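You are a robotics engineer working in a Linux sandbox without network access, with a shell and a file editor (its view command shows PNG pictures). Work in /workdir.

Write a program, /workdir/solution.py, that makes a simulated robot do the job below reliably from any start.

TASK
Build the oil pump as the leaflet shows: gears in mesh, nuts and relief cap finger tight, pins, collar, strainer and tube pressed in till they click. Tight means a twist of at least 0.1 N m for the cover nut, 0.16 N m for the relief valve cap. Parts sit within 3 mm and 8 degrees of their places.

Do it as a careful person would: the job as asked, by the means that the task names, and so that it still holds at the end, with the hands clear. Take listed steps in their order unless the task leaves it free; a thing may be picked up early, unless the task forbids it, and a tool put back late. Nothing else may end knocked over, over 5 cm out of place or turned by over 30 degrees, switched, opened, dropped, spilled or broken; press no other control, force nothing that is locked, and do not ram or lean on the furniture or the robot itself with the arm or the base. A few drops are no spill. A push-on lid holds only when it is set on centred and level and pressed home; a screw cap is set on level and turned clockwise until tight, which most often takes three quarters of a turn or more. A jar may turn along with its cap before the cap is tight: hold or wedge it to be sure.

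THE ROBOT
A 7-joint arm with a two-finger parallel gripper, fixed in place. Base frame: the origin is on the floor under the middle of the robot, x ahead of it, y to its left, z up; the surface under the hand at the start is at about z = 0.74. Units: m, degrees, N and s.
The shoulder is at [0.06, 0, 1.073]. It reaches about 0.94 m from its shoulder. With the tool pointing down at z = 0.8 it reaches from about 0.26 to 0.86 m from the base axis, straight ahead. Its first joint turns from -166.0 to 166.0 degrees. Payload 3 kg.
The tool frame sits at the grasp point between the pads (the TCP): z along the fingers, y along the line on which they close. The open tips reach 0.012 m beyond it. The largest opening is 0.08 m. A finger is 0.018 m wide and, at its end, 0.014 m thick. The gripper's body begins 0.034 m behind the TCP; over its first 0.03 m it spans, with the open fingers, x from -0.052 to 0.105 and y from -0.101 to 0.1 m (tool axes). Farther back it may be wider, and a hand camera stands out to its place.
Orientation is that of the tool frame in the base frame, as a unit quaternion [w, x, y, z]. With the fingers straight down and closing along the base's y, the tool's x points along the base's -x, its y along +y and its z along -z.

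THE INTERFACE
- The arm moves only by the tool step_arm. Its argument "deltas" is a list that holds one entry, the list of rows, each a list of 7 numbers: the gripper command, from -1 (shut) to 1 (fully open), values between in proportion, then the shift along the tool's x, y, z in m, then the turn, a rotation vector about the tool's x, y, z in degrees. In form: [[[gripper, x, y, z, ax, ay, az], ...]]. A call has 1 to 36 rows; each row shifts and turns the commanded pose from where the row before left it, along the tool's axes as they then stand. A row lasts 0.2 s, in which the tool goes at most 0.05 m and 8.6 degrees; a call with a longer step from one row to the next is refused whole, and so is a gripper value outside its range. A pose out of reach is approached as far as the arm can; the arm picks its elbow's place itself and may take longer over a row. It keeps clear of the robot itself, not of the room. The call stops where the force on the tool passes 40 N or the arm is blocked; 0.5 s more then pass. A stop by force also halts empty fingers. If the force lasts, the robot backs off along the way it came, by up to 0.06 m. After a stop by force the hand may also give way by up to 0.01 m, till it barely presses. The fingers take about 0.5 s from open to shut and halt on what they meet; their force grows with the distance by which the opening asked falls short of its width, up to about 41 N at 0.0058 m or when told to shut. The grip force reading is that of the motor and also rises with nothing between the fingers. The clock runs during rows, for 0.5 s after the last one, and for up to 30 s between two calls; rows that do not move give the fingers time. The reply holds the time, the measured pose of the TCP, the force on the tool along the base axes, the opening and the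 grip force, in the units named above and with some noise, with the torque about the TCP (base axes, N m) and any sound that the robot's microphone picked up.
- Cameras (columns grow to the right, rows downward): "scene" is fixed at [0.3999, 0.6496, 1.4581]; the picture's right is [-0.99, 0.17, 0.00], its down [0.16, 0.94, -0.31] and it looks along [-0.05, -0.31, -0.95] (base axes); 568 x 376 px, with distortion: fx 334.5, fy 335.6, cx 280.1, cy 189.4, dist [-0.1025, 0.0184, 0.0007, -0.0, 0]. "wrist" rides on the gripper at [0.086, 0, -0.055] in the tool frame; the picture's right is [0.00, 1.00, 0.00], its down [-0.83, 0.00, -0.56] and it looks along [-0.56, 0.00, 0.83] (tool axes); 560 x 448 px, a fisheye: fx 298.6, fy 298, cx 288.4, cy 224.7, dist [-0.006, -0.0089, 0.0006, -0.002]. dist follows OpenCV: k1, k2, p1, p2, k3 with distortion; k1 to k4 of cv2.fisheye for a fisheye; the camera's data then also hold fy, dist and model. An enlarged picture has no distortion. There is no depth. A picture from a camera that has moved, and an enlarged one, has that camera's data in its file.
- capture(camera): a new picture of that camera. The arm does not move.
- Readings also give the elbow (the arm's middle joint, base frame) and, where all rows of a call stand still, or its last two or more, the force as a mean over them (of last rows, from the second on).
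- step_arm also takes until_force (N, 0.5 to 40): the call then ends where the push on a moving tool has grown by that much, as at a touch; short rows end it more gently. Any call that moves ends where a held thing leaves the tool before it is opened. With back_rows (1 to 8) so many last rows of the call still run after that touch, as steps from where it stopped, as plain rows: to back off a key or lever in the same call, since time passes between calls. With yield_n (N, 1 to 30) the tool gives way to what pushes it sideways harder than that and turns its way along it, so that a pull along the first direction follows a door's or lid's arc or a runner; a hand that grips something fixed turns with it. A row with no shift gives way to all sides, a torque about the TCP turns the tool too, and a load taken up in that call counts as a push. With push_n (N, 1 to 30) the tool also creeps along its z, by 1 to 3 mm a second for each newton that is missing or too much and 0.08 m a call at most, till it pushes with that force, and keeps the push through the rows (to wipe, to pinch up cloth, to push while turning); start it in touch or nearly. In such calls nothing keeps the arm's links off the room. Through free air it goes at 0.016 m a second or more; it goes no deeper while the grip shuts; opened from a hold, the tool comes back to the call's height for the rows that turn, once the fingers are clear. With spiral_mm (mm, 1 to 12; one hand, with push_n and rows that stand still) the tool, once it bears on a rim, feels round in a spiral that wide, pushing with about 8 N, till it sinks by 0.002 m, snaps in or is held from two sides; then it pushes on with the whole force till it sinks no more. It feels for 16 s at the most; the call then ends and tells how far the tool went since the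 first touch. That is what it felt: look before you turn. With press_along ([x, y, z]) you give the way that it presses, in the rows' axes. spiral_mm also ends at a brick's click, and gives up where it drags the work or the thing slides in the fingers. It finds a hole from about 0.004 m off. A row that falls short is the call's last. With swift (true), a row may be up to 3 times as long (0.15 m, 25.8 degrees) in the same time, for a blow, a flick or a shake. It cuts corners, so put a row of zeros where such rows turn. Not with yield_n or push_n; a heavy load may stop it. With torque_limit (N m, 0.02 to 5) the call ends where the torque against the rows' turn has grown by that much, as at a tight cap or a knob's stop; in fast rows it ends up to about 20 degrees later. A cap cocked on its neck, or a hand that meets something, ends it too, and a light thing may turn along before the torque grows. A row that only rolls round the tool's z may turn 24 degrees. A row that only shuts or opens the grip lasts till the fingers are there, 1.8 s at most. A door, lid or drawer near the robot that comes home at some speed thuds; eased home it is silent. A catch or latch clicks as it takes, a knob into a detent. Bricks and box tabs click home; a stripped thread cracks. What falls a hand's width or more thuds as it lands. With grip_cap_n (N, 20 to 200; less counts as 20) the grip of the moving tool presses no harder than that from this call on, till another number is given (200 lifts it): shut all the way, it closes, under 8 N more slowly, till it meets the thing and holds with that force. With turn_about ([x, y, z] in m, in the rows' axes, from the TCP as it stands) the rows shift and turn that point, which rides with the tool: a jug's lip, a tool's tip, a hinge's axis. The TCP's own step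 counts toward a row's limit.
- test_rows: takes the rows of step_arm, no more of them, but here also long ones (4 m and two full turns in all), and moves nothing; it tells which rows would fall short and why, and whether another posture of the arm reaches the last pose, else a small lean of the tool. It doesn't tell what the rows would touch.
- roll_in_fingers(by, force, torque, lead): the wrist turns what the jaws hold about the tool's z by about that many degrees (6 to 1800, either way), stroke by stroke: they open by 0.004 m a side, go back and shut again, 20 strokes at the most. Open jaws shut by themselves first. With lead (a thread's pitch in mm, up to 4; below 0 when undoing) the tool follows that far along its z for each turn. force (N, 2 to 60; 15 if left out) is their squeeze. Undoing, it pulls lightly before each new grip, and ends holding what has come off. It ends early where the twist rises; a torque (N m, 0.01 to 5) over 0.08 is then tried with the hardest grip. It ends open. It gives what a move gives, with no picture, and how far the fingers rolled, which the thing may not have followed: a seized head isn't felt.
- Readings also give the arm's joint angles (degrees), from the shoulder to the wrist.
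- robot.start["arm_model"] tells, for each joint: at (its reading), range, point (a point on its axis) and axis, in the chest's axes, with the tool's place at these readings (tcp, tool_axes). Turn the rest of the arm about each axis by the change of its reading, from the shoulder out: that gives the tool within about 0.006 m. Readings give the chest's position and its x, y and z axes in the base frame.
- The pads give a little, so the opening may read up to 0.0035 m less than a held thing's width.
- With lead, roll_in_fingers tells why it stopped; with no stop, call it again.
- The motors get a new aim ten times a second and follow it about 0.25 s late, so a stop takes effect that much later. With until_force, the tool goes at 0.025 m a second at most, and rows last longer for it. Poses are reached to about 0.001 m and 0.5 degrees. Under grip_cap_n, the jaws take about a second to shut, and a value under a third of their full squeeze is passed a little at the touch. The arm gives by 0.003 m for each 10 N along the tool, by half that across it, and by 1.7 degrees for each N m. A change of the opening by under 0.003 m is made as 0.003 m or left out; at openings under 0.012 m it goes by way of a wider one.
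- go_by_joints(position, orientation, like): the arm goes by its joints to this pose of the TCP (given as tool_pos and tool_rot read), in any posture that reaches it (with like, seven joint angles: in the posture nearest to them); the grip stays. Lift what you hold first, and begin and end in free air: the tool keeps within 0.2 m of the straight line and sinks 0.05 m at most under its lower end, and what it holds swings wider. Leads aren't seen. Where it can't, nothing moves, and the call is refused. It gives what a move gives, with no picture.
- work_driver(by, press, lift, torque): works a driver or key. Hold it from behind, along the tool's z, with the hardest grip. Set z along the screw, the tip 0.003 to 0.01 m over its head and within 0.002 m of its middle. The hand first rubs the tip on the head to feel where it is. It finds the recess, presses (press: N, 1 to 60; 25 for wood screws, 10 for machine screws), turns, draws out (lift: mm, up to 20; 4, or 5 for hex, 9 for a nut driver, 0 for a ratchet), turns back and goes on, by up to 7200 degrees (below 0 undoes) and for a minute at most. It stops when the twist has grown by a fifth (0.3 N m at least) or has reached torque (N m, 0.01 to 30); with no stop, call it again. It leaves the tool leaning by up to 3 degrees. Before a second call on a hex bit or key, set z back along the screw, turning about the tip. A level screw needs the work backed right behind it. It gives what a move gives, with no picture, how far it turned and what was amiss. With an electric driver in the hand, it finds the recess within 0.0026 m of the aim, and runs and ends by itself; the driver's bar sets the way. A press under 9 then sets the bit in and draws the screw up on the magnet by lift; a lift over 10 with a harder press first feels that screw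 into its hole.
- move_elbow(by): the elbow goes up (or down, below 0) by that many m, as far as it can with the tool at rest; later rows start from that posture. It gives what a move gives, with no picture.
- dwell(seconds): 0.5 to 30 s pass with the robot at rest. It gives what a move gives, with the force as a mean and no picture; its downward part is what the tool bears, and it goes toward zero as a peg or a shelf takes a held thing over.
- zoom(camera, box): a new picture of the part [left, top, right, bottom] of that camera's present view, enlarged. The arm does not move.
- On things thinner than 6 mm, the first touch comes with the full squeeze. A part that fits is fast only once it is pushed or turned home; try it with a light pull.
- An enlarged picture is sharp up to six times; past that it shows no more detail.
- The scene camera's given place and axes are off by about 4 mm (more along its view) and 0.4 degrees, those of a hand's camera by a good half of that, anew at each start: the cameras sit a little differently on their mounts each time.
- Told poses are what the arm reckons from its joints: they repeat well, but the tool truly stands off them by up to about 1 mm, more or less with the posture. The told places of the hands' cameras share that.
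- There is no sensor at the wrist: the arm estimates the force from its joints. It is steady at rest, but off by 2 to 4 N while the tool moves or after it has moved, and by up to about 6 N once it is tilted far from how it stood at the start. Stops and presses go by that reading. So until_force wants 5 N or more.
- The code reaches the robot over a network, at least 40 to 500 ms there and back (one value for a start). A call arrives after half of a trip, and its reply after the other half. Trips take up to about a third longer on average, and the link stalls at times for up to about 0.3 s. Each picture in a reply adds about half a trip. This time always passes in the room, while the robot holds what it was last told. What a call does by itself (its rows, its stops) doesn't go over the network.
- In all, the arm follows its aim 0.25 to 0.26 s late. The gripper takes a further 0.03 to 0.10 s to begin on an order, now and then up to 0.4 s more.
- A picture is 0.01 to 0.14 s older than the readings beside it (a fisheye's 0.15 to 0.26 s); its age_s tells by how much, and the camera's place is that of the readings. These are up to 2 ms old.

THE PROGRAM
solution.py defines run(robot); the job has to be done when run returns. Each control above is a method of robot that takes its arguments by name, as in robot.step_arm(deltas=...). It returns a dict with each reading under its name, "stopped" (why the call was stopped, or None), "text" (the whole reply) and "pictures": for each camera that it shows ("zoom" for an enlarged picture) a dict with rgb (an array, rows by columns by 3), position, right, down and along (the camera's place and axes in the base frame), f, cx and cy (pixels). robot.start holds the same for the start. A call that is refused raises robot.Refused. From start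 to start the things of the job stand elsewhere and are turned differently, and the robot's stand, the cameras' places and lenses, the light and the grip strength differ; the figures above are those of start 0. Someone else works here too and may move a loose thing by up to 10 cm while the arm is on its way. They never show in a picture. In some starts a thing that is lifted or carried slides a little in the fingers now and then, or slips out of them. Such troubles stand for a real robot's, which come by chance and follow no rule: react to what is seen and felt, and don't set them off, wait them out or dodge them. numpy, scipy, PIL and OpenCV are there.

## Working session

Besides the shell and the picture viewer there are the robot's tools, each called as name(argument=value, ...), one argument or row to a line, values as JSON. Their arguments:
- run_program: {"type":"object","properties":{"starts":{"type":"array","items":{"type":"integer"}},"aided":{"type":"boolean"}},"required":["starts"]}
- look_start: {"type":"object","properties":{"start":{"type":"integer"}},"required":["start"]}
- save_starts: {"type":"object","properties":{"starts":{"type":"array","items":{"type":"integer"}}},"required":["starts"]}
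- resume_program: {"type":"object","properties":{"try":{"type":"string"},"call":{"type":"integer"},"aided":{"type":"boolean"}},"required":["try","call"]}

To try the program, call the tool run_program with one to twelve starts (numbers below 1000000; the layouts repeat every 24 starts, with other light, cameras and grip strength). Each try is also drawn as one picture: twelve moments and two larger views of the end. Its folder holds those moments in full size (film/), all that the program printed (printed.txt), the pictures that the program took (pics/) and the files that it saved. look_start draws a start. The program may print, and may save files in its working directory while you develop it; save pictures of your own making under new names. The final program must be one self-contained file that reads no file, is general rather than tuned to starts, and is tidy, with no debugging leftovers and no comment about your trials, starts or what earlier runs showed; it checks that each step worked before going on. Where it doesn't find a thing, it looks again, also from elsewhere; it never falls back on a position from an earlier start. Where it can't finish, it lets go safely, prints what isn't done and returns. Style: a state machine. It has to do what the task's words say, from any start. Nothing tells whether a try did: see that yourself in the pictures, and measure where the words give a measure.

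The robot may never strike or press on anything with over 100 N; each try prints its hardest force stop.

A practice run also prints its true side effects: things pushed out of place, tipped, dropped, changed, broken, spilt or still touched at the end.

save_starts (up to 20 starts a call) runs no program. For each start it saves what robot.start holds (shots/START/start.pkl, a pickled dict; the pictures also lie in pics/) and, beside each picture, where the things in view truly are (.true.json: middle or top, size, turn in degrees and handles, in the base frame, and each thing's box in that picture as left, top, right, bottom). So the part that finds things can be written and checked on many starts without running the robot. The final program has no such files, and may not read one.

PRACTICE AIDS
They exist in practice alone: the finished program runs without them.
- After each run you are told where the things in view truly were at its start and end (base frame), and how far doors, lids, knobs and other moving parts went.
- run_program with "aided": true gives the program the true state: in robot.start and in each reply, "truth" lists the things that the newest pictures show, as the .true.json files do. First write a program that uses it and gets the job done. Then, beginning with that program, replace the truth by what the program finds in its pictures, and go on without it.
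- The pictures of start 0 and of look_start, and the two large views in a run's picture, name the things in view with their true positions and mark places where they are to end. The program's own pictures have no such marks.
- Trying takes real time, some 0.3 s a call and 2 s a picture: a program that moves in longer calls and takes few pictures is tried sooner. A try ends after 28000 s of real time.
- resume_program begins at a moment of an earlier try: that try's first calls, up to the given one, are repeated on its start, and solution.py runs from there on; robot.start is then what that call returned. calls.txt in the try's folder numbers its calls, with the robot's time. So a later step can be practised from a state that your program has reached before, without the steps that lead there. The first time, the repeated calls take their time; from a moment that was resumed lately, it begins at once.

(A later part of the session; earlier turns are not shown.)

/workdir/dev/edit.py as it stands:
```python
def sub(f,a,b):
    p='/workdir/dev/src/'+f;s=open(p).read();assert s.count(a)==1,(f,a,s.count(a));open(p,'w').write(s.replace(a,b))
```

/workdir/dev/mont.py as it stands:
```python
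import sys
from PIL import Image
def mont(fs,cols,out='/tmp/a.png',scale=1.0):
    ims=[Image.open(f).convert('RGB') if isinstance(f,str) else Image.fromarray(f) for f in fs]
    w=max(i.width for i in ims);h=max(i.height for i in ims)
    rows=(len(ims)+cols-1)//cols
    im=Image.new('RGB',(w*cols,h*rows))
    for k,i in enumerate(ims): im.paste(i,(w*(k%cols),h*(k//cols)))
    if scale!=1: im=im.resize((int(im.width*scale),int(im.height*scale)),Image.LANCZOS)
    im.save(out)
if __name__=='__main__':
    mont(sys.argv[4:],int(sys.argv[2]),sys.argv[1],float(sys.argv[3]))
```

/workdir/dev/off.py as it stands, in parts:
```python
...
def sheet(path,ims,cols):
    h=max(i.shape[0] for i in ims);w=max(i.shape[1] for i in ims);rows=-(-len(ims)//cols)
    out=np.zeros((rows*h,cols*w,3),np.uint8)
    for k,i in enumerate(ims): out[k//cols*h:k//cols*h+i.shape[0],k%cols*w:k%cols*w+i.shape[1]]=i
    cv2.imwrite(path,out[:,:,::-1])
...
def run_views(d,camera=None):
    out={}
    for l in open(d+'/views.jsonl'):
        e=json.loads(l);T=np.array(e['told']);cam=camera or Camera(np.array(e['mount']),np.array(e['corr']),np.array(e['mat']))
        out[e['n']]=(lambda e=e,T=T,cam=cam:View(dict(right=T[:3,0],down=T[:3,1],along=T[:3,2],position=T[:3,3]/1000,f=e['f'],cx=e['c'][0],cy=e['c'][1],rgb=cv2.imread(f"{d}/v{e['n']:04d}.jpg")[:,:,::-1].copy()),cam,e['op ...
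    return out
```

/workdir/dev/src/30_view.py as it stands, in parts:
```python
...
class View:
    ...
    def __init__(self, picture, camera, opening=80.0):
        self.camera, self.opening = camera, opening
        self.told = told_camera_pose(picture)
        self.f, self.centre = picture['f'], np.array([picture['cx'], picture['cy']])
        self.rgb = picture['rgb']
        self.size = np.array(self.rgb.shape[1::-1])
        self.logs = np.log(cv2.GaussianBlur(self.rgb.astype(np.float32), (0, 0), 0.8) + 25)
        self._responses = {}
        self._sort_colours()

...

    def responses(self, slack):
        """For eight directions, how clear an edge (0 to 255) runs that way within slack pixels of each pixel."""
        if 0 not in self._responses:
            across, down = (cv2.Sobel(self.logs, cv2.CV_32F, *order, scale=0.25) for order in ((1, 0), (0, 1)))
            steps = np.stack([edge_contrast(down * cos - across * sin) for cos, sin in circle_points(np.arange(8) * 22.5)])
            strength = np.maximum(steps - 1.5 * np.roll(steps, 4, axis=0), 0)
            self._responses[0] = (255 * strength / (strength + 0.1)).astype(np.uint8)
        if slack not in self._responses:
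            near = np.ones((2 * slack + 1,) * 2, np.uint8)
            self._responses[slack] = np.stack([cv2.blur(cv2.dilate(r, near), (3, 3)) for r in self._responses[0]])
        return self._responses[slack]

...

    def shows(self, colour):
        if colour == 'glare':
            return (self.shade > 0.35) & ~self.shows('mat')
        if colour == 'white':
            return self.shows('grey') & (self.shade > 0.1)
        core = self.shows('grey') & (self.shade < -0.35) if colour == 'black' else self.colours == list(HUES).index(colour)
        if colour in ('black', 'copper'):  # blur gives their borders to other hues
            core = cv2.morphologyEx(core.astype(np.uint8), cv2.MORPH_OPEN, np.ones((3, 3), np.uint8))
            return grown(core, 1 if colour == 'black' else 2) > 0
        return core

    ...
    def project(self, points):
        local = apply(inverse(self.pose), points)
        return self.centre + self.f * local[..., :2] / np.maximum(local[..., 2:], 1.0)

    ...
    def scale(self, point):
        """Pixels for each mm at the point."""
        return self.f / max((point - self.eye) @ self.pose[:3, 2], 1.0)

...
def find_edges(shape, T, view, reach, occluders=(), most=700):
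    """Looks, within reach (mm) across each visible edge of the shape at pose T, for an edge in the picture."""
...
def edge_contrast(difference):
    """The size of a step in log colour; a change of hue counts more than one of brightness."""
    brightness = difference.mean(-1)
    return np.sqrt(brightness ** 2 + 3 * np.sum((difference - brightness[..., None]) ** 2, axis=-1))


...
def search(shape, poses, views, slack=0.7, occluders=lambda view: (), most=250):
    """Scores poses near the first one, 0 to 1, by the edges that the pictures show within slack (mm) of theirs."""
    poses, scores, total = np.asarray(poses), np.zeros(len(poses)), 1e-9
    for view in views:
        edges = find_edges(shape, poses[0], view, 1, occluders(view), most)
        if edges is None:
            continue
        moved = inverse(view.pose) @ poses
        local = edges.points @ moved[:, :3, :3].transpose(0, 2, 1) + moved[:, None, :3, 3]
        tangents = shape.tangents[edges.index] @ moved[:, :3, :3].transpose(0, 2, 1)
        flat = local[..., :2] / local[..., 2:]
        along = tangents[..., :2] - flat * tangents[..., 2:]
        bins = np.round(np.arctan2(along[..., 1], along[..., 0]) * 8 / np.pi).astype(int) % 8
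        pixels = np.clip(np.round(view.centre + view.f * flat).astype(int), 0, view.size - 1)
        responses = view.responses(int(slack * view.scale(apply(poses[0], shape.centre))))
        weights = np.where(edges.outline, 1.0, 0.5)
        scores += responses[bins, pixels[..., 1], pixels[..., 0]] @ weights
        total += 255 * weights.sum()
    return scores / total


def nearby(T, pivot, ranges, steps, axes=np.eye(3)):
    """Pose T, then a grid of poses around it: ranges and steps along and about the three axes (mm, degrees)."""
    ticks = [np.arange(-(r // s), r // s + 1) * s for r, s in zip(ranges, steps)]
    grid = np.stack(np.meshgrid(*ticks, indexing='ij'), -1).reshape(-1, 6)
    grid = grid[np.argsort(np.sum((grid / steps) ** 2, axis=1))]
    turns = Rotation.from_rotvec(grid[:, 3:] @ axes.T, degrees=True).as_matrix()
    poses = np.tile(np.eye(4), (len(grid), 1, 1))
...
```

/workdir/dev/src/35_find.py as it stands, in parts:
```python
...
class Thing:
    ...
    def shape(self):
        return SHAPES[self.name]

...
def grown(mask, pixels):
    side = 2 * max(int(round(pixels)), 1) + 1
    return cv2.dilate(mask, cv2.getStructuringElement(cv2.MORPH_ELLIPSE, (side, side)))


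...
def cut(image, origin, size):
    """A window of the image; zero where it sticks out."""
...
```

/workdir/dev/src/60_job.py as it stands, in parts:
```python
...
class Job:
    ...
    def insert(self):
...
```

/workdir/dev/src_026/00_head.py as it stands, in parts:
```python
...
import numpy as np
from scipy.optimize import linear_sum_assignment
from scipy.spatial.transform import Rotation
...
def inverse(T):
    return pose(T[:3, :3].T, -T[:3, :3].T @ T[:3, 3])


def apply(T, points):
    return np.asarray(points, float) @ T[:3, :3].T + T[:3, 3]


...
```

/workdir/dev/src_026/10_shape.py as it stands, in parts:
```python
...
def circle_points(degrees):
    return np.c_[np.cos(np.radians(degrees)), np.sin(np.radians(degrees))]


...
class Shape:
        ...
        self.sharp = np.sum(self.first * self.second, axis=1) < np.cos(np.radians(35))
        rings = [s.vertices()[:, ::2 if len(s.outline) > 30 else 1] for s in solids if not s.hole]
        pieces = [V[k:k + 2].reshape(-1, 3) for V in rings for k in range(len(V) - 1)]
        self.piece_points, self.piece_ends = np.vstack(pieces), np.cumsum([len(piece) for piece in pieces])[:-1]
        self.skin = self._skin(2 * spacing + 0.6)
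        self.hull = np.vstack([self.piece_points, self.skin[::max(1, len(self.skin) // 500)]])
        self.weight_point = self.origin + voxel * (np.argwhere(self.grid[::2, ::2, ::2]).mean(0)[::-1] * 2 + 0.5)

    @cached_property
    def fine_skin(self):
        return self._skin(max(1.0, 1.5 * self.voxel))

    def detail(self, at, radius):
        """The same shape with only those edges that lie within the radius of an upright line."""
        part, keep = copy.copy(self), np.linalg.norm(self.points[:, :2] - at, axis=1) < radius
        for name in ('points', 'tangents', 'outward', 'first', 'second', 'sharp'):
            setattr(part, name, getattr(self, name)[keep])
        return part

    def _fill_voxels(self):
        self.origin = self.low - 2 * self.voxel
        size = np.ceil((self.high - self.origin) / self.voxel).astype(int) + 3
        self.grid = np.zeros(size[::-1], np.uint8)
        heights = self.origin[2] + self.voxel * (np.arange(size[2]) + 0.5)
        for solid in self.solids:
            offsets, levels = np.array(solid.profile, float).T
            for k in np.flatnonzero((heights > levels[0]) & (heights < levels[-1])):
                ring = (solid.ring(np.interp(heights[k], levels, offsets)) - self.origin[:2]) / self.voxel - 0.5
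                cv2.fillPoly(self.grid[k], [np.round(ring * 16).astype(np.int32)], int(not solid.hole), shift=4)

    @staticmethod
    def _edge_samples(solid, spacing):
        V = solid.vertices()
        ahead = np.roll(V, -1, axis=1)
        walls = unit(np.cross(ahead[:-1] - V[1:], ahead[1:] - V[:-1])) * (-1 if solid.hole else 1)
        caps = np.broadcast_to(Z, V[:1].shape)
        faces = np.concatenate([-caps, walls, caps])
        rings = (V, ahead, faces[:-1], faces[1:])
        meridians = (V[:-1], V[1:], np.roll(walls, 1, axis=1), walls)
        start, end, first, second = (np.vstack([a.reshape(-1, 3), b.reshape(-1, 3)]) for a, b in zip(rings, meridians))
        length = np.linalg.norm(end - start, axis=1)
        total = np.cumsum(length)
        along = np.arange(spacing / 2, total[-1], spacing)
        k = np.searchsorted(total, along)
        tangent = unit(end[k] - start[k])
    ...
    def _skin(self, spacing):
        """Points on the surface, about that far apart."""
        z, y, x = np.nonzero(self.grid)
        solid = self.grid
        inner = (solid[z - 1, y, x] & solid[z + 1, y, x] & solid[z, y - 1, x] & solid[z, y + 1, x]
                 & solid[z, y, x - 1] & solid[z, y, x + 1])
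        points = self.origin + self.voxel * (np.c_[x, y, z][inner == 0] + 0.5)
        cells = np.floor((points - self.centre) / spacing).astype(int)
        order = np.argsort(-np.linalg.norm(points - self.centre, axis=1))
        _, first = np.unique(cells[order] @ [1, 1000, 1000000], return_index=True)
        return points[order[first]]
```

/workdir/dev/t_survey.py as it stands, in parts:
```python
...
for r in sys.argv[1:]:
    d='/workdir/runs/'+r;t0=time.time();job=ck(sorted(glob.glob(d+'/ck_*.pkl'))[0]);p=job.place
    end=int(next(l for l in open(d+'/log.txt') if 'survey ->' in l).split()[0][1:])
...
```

```bash
cd /workdir; ls -d runs/027*; for d in runs/027*; do echo $d $(ls $d | wc -l) $(tail -1 $d/log.txt 2>/dev/null | cut -c1-100); done; grep -h "NOTE\|END f" runs/027_start5[0124]/log.txt runs/027_start5[89]/log.txt | cut -c1-230; free -g | head -2
```

```text
runs/027_start48
runs/027_start49
runs/027_start50
runs/027_start51
runs/027_start52
runs/027_start53
runs/027_start54
runs/027_start55
runs/027_start56
runs/027_start57
runs/027_start58
runs/027_start59
runs/027_start48 25
runs/027_start49 25
runs/027_start50 166 END fitted 4 real 2029 cpu 172
runs/027_start51 397 END fitted 17 real 3278 cpu 216
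runs/027_start52 559 END fitted 9 real 3937 cpu 462
runs/027_start53 23
runs/027_start54 545 END fitted 17 real 4169 cpu 370
runs/027_start55 25
runs/027_start56 25
runs/027_start57 24
runs/027_start58 157 END fitted 1 real 1801 cpu 169
runs/027_start59 605 END fitted 1 real 4780 cpu 820
NOTE dropped idler gear over [50.03 -4.53]
NOTE on pump idler gear q0.51 at [548.6 427.2 796.9] lean 0.3 in body [56.  0. 56.] cpu 4 views [289, 292, 295, 298] truth [([548.0, 427.0, 797.0], 0)]
NOTE dropped drive gear over [-49.18  11.13]
NOTE on pump drive gear q0.27 at [507.4 476.9 791.8] lean 86.2 in body [ -6. -16.  51.] cpu 9 views [408, 411, 414, 417] truth [([507.0, 476.0, 790.0], 81)]
END fitted 4 real 2029 cpu 172
NOTE dropped pin over [-49.54  39.23]
NOTE dropped spindle over [-12.8   19.43]
NOTE on pump spindle q0.38 at [376.2 418.5 781. ] lean 110.4 in body [-23.  -5.  40.] cpu 2 views [300, 303, 306, 309] truth [([377.0, 419.0, 778.0], 55)]
NOTE dropped idler gear over [  3.27 -55.3 ]
NOTE dropped drive gear over [-58.65 -34.65]
NOTE dropped cap over [-55.48  42.67]
NOTE dropped tube over [-45.02  -6.27]
NOTE dropped strainer over [-2.5 -0.7]
END fitted 17 real 3278 cpu 216
NOTE on pump plunger q0.20 at [316.  519.5 778.4] lean 11.7 in body [  0. -65.  37.] cpu 3 views [69, 72, 75, 78] truth [([124.0, 512.0, 759.0], 0)]
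NOTE dropped spindle over [61.76  1.52]
NOTE dropped nut over [-18.99  18.73]
NOTE on pump nut q0.58 at [374.8 444.1 802.8] lean 103.2 in body [-8. 31. 62.] cpu 5 views [482, 485, 488, 491] truth [([374.0, 445.0, 802.0], 105)]
NOTE on pump nut q0.57 at [374.9 444.  803. ] lean 103.1 in body [-8. 31. 62.] cpu 5 views [582, 585, 588, 591] truth [([374.0, 445.0, 802.0], 105)]
NOTE on pump nut q0.57 at [374.9 444.  802.4] lean 104.2 in body [-8. 31. 61.] cpu 5 views [607, 610, 613, 616] truth [([374.0, 445.0, 802.0], 105)]
NOTE on pump nut q0.58 at [375.  444.1 802.4] lean 103.6 in body [-8. 31. 61.] cpu 5 views [632, 635, 638, 641] truth [([374.0, 445.0, 802.0], 105)]
NOTE on pump nut q0.57 at [374.9 444.  802.8] lean 104.1 in body [-8. 31. 62.] cpu 5 views [657, 660, 663, 666] truth [([374.0, 445.0, 802.0], 105)]
NOTE on pump nut q0.56 at [374.9 443.9 802.6] lean 102.4 in body [-8. 31. 61.] cpu 5 views [682, 685, 688, 691] truth [([374.0, 445.0, 802.0], 105)]
NOTE on pump nut q0.57 at [375.  444.1 802.7] lean 102.8 in body [-8. 31. 61.] cpu 4 views [707, 710, 713, 716] truth [([374.0, 445.0, 802.0], 105)]
NOTE on pump nut q0.56 at [375. 444. 802.] lean 102.8 in body [-8. 31. 61.] cpu 5 views [732, 735, 738, 741] truth [([374.0, 445.0, 802.0], 105)]
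NOTE on pump nut q0.57 at [375.1 443.9 801.6] lean 104.8 in body [-8. 31. 60.] cpu 5 views [757, 760, 763, 766] truth [([374.0, 445.0, 802.0], 105)]
NOTE on pump nut q0.59 at [374.9 444.2 803.1] lean 102.8 in body [-8. 31. 62.] cpu 5 views [782, 785, 788, 791] truth [([374.0, 445.0, 802.0], 105)]
NOTE on pump nut q0.56 at [374.9 443.9 802.3] lean 101.6 in body [-8. 31. 61.] cpu 5 views [807, 810, 813, 816] truth [([374.0, 445.0, 802.0], 105)]
NOTE on pump nut q0.56 at [375.  444.  802.7] lean 104.0 in body [-8. 31. 62.] cpu 5 views [832, 835, 838, 841] truth [([374.0, 445.0, 802.0], 105)]
NOTE on pump nut q0.56 at [375.1 444.  802. ] lean 103.3 in body [-8. 31. 61.] cpu 5 views [857, 860, 863, 866] truth [([374.0, 445.0, 802.0], 105)]
NOTE on pump nut q0.56 at [374.9 444.2 803.1] lean 104.3 in body [-8. 31. 62.] cpu 5 views [882, 885, 888, 891] truth [([374.0, 445.0, 802.0], 105)]
NOTE on pump nut q0.57 at [374.9 444.1 802.7] lean 104.2 in body [-8. 31. 62.] cpu 5 views [907, 910, 913, 916] truth [([374.0, 445.0, 802.0], 105)]
NOTE on pump nut q0.58 at [374.9 444.  802.8] lean 102.7 in body [-8. 31. 62.] cpu 5 views [932, 935, 938, 941] truth [([374.0, 445.0, 802.0], 105)]
NOTE on pump nut q0.57 at [374.8 444.  802. ] lean 103.7 in body [-8. 31. 61.] cpu 5 views [957, 960, 963, 966] truth [([374.0, 445.0, 802.0], 105)]
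NOTE on pump nut q0.57 at [374.9 444.  802.5] lean 102.8 in body [-8. 31. 61.] cpu 5 views [982, 985, 988, 991] truth [([374.0, 445.0, 802.0], 105)]
NOTE on pump nut q0.57 at [374.9 443.9 802.6] lean 103.2 in body [-8. 31. 61.] cpu 5 views [1007, 1010, 1013, 1016] truth [([374.0, 445.0, 802.0], 105)]
NOTE on pump nut q0.56 at [374.9 444.  802.9] lean 103.0 in body [-8. 31. 62.] cpu 5 views [1032, 1035, 1038, 1041] truth [([374.0, 445.0, 802.0], 105)]
NOTE on pump nut q0.56 at [374.9 444.1 802.7] lean 103.2 in body [-8. 31. 62.] cpu 4 views [1057, 1060, 1063, 1066] truth [([374.0, 445.0, 802.0], 105)]
NOTE on pump nut q0.59 at [374.9 444.  802.8] lean 102.5 in body [-8. 31. 62.] cpu 5 views [1082, 1085, 1088, 1091] truth [([374.0, 445.0, 802.0], 105)]
NOTE on pump nut q0.59 at [374.9 444.1 802.8] lean 103.4 in body [-8. 31. 62.] cpu 5 views [1107, 1110, 1113, 1116] truth [([374.0, 445.0, 802.0], 105)]
NOTE on pump nut q0.56 at [374.9 444.1 802.9] lean 104.5 in body [-8. 31. 62.] cpu 4 views [1132, 1135, 1138, 1141] truth [([374.0, 445.0, 802.0], 105)]
NOTE on pump nut q0.57 at [375.  444.1 802.5] lean 102.0 in body [-8. 31. 61.] cpu 5 views [1157, 1160, 1163, 1166] truth [([374.0, 445.0, 802.0], 105)]
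NOTE on pump nut q0.55 at [375.1 444.1 802.6] lean 103.9 in body [-8. 31. 61.] cpu 5 views [1182, 1185, 1188, 1191] truth [([374.0, 445.0, 802.0], 105)]
NOTE on pump nut q0.56 at [374.9 443.8 802.7] lean 102.5 in body [-8. 31. 62.] cpu 5 views [1207, 1210, 1213, 1216] truth [([374.0, 445.0, 802.0], 105)]
NOTE on pump nut q0.57 at [375.  444.  801.9] lean 104.3 in body [-8. 31. 61.] cpu 5 views [1232, 1235, 1238, 1241] truth [([374.0, 445.0, 802.0], 105)]
NOTE on pump nut q0.57 at [374.9 444.2 803.1] lean 102.9 in body [-8. 31. 62.] cpu 5 views [1257, 1260, 1263, 1266] truth [([374.0, 445.0, 802.0], 105)]
NOTE on pump nut q0.58 at [375.  444.1 802.8] lean 104.6 in body [-8. 31. 62.] cpu 5 views [1282, 1285, 1288, 1291] truth [([374.0, 445.0, 802.0], 105)]
NOTE on pump nut q0.57 at [375.  444.1 802.2] lean 104.9 in body [-8. 31. 61.] cpu 5 views [1307, 1310, 1313, 1316] truth [([374.0, 445.0, 802.0], 105)]
NOTE on pump nut q0.57 at [374.9 444.  802.8] lean 103.2 in body [-8. 31. 62.] cpu 5 views [1332, 1335, 1338, 1341] truth [([374.0, 445.0, 802.0], 105)]
NOTE on pump nut q0.57 at [374.8 444.  803.4] lean 103.8 in body [-8. 31. 62.] cpu 5 views [1357, 1360, 1363, 1366] truth [([374.0, 445.0, 802.0], 105)]
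NOTE on pump nut q0.59 at [374.9 443.9 802.1] lean 102.2 in body [-8. 31. 61.] cpu 5 views [1382, 1385, 1388, 1391] truth [([374.0, 445.0, 802.0], 105)]
NOTE on pump nut q0.57 at [374.8 444.1 803. ] lean 102.1 in body [-8. 31. 62.] cpu 5 views [1407, 1410, 1413, 1416] truth [([374.0, 445.0, 802.0], 105)]
NOTE on pump nut q0.56 at [374.9 444.  802.9] lean 103.3 in body [-8. 31. 62.] cpu 5 views [1432, 1435, 1438, 1441] truth [([374.0, 445.0, 802.0], 105)]
NOTE on pump nut q0.57 at [374.9 444.1 802.5] lean 103.8 in body [-8. 31. 61.] cpu 5 views [1457, 1460, 1463, 1466] truth [([374.0, 445.0, 802.0], 105)]
END fitted 9 real 3937 cpu 462
NOTE dropped drive gear over [ 52.81 -39.01]
NOTE dropped nut over [ 32.71 -22.41]
NOTE on pump nut q0.66 at [369.8 395.3 792.2] lean 165.3 in body [ 34. -22.  51.] cpu 5 views [523, 526, 529, 532] truth [([370.0, 397.0, 800.0], 0)]
NOTE on pump nut q0.68 at [368.3 394.  791.8] lean 159.8 in body [ 33. -24.  51.] cpu 6 views [645, 648, 651, 654] truth [([370.0, 397.0, 800.0], 0)]
NOTE on pump nut q0.68 at [369.2 394.6 792.4] lean 163.0 in body [ 34. -23.  52.] cpu 5 views [670, 673, 676, 679] truth [([370.0, 397.0, 800.0], 0)]
NOTE on pump nut q0.68 at [368.7 394.5 792.1] lean 167.5 in body [ 33. -24.  51.] cpu 5 views [695, 698, 701, 704] truth [([370.0, 397.0, 800.0], 0)]
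NOTE on pump nut q0.68 at [368.6 394.6 791.4] lean 164.7 in body [ 33. -24.  51.] cpu 6 views [720, 723, 726, 729] truth [([370.0, 397.0, 800.0], 0)]
NOTE on pump nut q0.64 at [369.  395.4 790.5] lean 173.3 in body [ 33. -23.  50.] cpu 5 views [745, 748, 751, 754] truth [([370.0, 397.0, 800.0], 0)]
NOTE on pump nut q0.69 at [368.5 394.  792.2] lean 159.8 in body [ 34. -24.  51.] cpu 6 views [770, 773, 776, 779] truth [([370.0, 397.0, 800.0], 0)]
NOTE on pump nut q0.66 at [368.  394.1 792.8] lean 158.3 in body [ 33. -24.  52.] cpu 5 views [795, 798, 801, 804] truth [([370.0, 397.0, 800.0], 0)]
NOTE on pump nut q0.68 at [368.2 394.5 792.2] lean 163.9 in body [ 33. -24.  51.] cpu 4 views [820, 823, 826, 829] truth [([370.0, 397.0, 800.0], 0)]
NOTE on pump nut q0.69 at [368.6 393.9 791.2] lean 161.1 in body [ 34. -24.  50.] cpu 5 views [845, 848, 851, 854] truth [([370.0, 397.0, 800.0], 0)]
NOTE on pump nut q0.70 at [368.3 394.3 791.8] lean 161.2 in body [ 33. -24.  51.] cpu 5 views [870, 873, 876, 879] truth [([370.0, 397.0, 800.0], 0)]
NOTE on pump nut q0.66 at [368.2 393.9 791.2] lean 158.3 in body [ 33. -24.  50.] cpu 5 views [895, 898, 901, 904] truth [([370.0, 397.0, 800.0], 0)]
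NOTE on pump nut q0.69 at [369.2 394.5 791.5] lean 164.1 in body [ 34. -23.  51.] cpu 5 views [920, 923, 926, 929] truth [([370.0, 397.0, 800.0], 0)]
NOTE on pump nut q0.66 at [368.  394.  792.5] lean 158.8 in body [ 33. -24.  52.] cpu 5 views [945, 948, 951, 954] truth [([370.0, 397.0, 800.0], 0)]
NOTE on pump nut q0.68 at [368.  394.5 792. ] lean 162.1 in body [ 33. -24.  51.] cpu 5 views [970, 973, 976, 979] truth [([370.0, 397.0, 800.0], 0)]
NOTE on pump nut q0.68 at [368.1 394.1 792.3] lean 159.3 in body [ 33. -24.  51.] cpu 5 views [995, 998, 1001, 1004] truth [([370.0, 397.0, 800.0], 0)]
NOTE on pump nut q0.69 at [368.2 394.7 791.7] lean 163.7 in body [ 33. -24.  51.] cpu 5 views [1020, 1023, 1026, 1029] truth [([370.0, 397.0, 800.0], 0)]
NOTE on pump nut q0.65 at [368.7 395.9 801. ] lean 2.7 in body [ 32. -23.  60.] cpu 5 views [1045, 1048, 1051, 1054] truth [([370.0, 397.0, 800.0], 0)]
NOTE dropped plunger over [22.9  38.16]
NOTE on pump plunger q0.44 at [405. 445. 805.] lean 0.6 in body [23. 38. 64.] cpu 4 views [1113, 1116, 1119, 1122] truth [([406.0, 446.0, 805.0], 0)]
NOTE dropped cap over [-17.47  48.47]
NOTE on pump cap q0.64 at [381.1 480.3 812.6] lean 16.5 in body [-19.  46.  72.] cpu 5 views [1212, 1215, 1218, 1221] truth [([383.0, 482.0, 812.0], 26)]
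NOTE dropped strainer over [-11.79 -77.78]
END fitted 17 real 4169 cpu 370
NOTE on pump nut q0.19 at [427.3 439.4 768.8] lean 103.1 in body [-36.  -5.  28.] cpu 4 views [69, 72, 75, 78] truth [([585.0, 86.0, 746.0], 0)]
NOTE dropped pin over [17.88  7.49]
NOTE on pump pin q0.22 at [375.5 411.5 768.7] lean 9.6 in body [ 23. -10.  28.] cpu 2 views [195, 198, 201, 204] truth [([382.0, 408.0, 763.0], 107)]
NOTE on pump pin q0.26 at [377.1 407.4 762.4] lean 108.8 in body [24. -6. 21.] cpu 2 views [349, 352, 355, 358] truth [([382.0, 408.0, 763.0], 107)]
END fitted 1 real 1801 cpu 169
NOTE dropped pin over [10.94 44.84]
NOTE on pump pin q0.18 at [382.8 622.2 805.4] lean 98.8 in body [-24.  60.  64.] cpu 2 views [137, 140, 143, 146] truth [([393.0, 650.0, 751.0], 180)]
NOTE on pump pin q0.16 at [411.  657.5 784.6] lean 70.6 in body [21. 65. 43.] cpu 2 views [291, 294, 297, 300] truth [([393.0, 650.0, 751.0], 180)]
NOTE on pump pin q0.18 at [382.8 623.4 804.8] lean 91.5 in body [-23.  61.  64.] cpu 2 views [410, 413, 416, 419] truth [([393.0, 650.0, 751.0], 180)]
NOTE on pump pin q0.14 at [411.5 661.  780.5] lean 10.9 in body [24. 67. 39.] cpu 2 views [528, 531, 534, 537] truth [([393.0, 650.0, 751.0], 180)]
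NOTE on pump pin q0.17 at [410.1 655.4 784.8] lean 85.7 in body [19. 64. 43.] cpu 2 views [646, 649, 652, 655] truth [([393.0, 650.0, 751.0], 180)]
NOTE on pump pin q0.16 at [379.2 620.  803.7] lean 92.1 in body [-28.  62.  62.] cpu 2 views [764, 767, 770, 773] truth [([393.0, 650.0, 751.0], 180)]
NOTE on pump pin q0.16 at [411.3 657.4 785. ] lean 77.6 in body [22. 64. 44.] cpu 2 views [882, 885, 888, 891] truth [([393.0, 650.0, 751.0], 180)]
NOTE on pump pin q0.18 at [412.  660.8 782.4] lean 8.7 in body [25. 66. 41.] cpu 2 views [1000, 1003, 1006, 1009] truth [([393.0, 650.0, 751.0], 180)]
NOTE on pump pin q0.14 at [388.6 627.1 806.5] lean 93.8 in body [-16.  60.  65.] cpu 2 views [1118, 1121, 1124, 1127] truth [([393.0, 650.0, 751.0], 180)]
NOTE on pump pin q0.14 at [385.7 625.9 808.6] lean 3.1 in body [-19.  61.  67.] cpu 2 views [1236, 1239, 1242, 1245] truth [([393.0, 650.0, 751.0], 180)]
NOTE on pump pin q0.17 at [411.8 661.1 781.8] lean 7.4 in body [25. 67. 41.] cpu 2 views [1354, 1357, 1360, 1363] truth [([393.0, 650.0, 751.0], 180)]
NOTE on pump pin q0.16 at [411.2 661.3 781. ] lean 6.2 in body [24. 67. 40.] cpu 2 views [1498, 1501, 1504, 1507] truth [([393.0, 650.0, 751.0], 180)]
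NOTE on pump pin q0.18 at [379.4 619.6 805.6] lean 99.4 in body [-28.  61.  64.] cpu 1 views [1617, 1620, 1623, 1626] truth [([393.0, 650.0, 751.0], 180)]
END fitted 1 real 4780 cpu 820
               total        used        free      shared  buff/cache   available
Mem:               3           0           3           0           0           3
```

```bash
cd /workdir
python3 - <<'E'
import sys;sys.path.insert(0,'/workdir/dev')
from edit import sub
sub('10_shape.py','''        z, y, x = np.nonzero(self.grid)
        solid = self.grid
        inner = (solid[z - 1, y, x] & solid[z + 1, y, x] & solid[z, y - 1, x] & solid[z, y + 1, x]
                 & solid[z, y, x - 1] & solid[z, y, x + 1])
        points = self.origin + self.voxel * (np.c_[x, y, z][inner == 0] + 0.5)
''','''        points = self.origin + self.voxel * (np.argwhere(self.grid > binary_erosion(self.grid))[:, ::-1] + 0.5)
''')
sub('00_head.py','from scipy.optimize','from scipy.ndimage import binary_erosion\nfrom scipy.optimize')
s=open('/workdir/dev/src/30_view.py').read();a=s.index('    def responses(self');b=s.index('    def shows(self')
sub('30_view.py',s[a:b],'''    @cached_property
    def edge_maps(self):
        """For eight directions, how clear an edge (0 to 255) runs that way at each pixel."""
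        across, down = (cv2.Sobel(self.logs, cv2.CV_32F, *order, scale=0.25) for order in ((1, 0), (0, 1)))
        steps = [edge_contrast(down * cos - across * sin) for cos, sin in circle_points(np.arange(8) * 22.5).tolist()]
        strengths = (np.maximum(steps[k] - 1.5 * steps[k - 4], 0) for k in range(8))
        return np.stack([(255 * strength / (strength + 0.1)).astype(np.uint8) for strength in strengths])

    def responses(self, slack):
        """The edge maps, spread by slack pixels."""
        if slack and slack not in self._spread:
            near = np.ones((2 * slack + 1,) * 2, np.uint8)
            self._spread = {slack: np.stack([cv2.blur(cv2.dilate(chart, near), (3, 3)) for chart in self.edge_maps])}
        return self._spread.get(slack, self.edge_maps)

    def apart_from(self, shapes):
        """The same view, with the edges that these (shape, pose) account for counting for little in a search."""
        known = np.zeros_like(self.edge_maps)
        for edges in filter(None, (find_edges(shape, T, self, 1, shapes, most=9999) for shape, T in shapes)):
            bins = np.round(np.arctan2(edges.normals[:, 0], -edges.normals[:, 1]) * 8 / np.pi).astype(int)
            columns, rows = np.clip(np.round(edges.found), 0, self.size - 1).astype(int).T
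            for step in (-1, 0, 1):
                known[(bins + step) % 8, rows, columns] = 1
        view = copy.copy(self)
        view.edge_maps = np.where([grown(mask, 3) for mask in known], self.edge_maps // 3, self.edge_maps)
        view._spread = {}
        return view

''')
sub('30_view.py','        self._responses = {}\n','        self._spread = {}\n')
s=open('/workdir/dev/src/30_view.py').read();a=s.index('        moved = inverse(view.pose) @ poses');b=s.index('    return scores / total')
sub('30_view.py',s[a:b],'''        responses = view.responses(int(slack * view.scale(apply(poses[0], shape.centre))))
        weights = np.where(edges.outline, 1.0, 0.5)
        total += 255 * weights.sum()
        for batch in (slice(first, first + 400) for first in range(0, len(poses), 400)):
            moved = inverse(view.pose) @ poses[batch]
            local = edges.points @ moved[:, :3, :3].transpose(0, 2, 1) + moved[:, None, :3, 3]
            tangents = shape.tangents[edges.index] @ moved[:, :3, :3].transpose(0, 2, 1)
            flat = local[..., :2] / local[..., 2:]
            along = tangents[..., :2] - flat * tangents[..., 2:]
            bins = np.round(np.arctan2(along[..., 1], along[..., 0]) * 8 / np.pi).astype(int) % 8
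            pixels = np.clip(np.round(view.centre + view.f * flat).astype(int), 0, view.size - 1)
            scores[batch] += responses[bins, pixels[..., 1], pixels[..., 0]] @ weights
''')
E
cd /tmp; python3 t4.py; time python3 -c "exec(open('/workdir/dev/off.py').read())"
```

```text
imports 89 89
models 144 144
ck 144 144
21
views 315 295
calib 334 334
boards 396 396
lay 406 387
detect 414 414
space 414 414
pump 434 414
real	0m1.175s
user	0m1.017s
sys	0m0.103s
```

```bash
cd /workdir; grep -n "\.logs\|\.rgb\|\.shade" dev/src/*.py | cut -c1-190; cat > /tmp/t5.py <<'E'
exec(open('/workdir/dev/off.py').read())
ims=[]
for r,name,ns,c in (('027_start50','drive gear',(408,411),(507,476,790)),('027_start52','nut',(482,485),(374,445,802)),('027_start58','pin',(195,198),(382,408,763)),('027_start59','pin',(137,140),(393,650,751)),('027_start54','nut',(523,526),(370,397,800))):
    d='/workdir/runs/'+r;V=run_views(d)
    for n in ns:
        v=V[n]();u=v.project(np.array(c,float)).astype(int);im=cut(v.rgb[...,0],u-130,np.array([260,260]));im=np.dstack([cut(v.rgb[...,k],u-130,np.array([260,260])) for k in range(3)]).astype(np.uint8);ims.append(cv2.resize(im,(320,320)))
sheet('/tmp/m.png',ims[::2]+ims[1::2],5)
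E
cd /tmp; python3 t5.py
```

```text
dev/src/30_view.py:24:        self.rgb = picture['rgb']
dev/src/30_view.py:25:        self.size = np.array(self.rgb.shape[1::-1])
dev/src/30_view.py:26:        self.logs = np.log(cv2.GaussianBlur(self.rgb.astype(np.float32), (0, 0), 0.8) + 25)
dev/src/30_view.py:32:        red, green, blue = np.moveaxis(cv2.GaussianBlur(np.log(self.rgb.astype(np.float32) + 6), (0, 0), 1.1), -1, 0)
dev/src/30_view.py:39:        self.shade = green - np.median(green[near] if enough else green)
dev/src/30_view.py:46:        across, down = (cv2.Sobel(self.logs, cv2.CV_32F, *order, scale=0.25) for order in ((1, 0), (0, 1)))
dev/src/30_view.py:73:            return (self.shade > 0.35) & ~self.shows('mat')
dev/src/30_view.py:75:            return self.shows('grey') & (self.shade > 0.1)
dev/src/30_view.py:76:        core = self.shows('grey') & (self.shade < -0.35) if colour == 'black' else self.colours == list(HUES).index(colour)
dev/src/30_view.py:158:    ahead, behind = (view.sample(view.logs, line + side * along[:, None]) for side in (1.5, -1.5))
dev/src/35_find.py:190:            shades.append(np.median(cut(evidence.view.shade, origin, size)[mask * cut(evidence.open, origin, size) > 0]))
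dev/src/35_find.py:197:    off_shade = max(kind.shade[0] - shade, shade - kind.shade[1], 0)
dev/src/35_find.py:381:            mat = (view.shows('mat') & (view.shade > -0.8)).astype(np.uint8)
```

View /tmp/m.png

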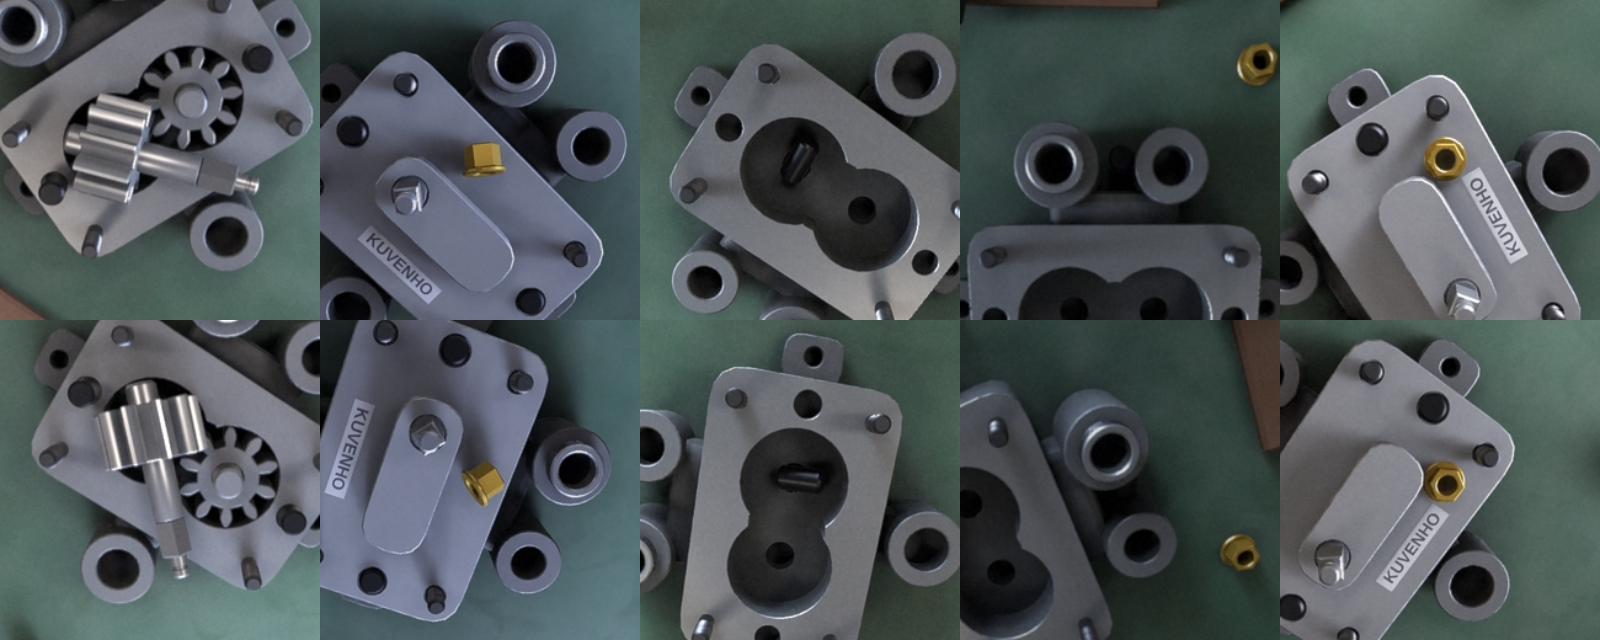

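```bash
cd /workdir; wc -l dev/src/*.py; ls; ls dev
```

```text
    76 dev/src/00_head.py
   161 dev/src/10_shape.py
   108 dev/src/20_models.py
    51 dev/src/25_seats.py
   315 dev/src/30_view.py
   429 dev/src/35_find.py
   197 dev/src/40_arm.py
    84 dev/src/45_space.py
   327 dev/src/50_plan.py
   233 dev/src/55_scene.py
   114 dev/src/57_hand.py
   152 dev/src/58_fit.py
   245 dev/src/60_job.py
  2492 total
data
dev
pics
runs
shots
solution.py
start0
base0.py
build.sh
collect.py
drops.py
edit.py
f.sh
go.sh
harness.py
insp.py
joblog.py
m_b.py
m_body.py
m_parts.py
m_parts_defs.py
m_rect.py
mfit.py
mont.py
off.py
skipnuts.py
src
src_025
src_026
sumlog.py
t_detect.py
t_plan.py
t_survey.py
util.py
xlib.py
```

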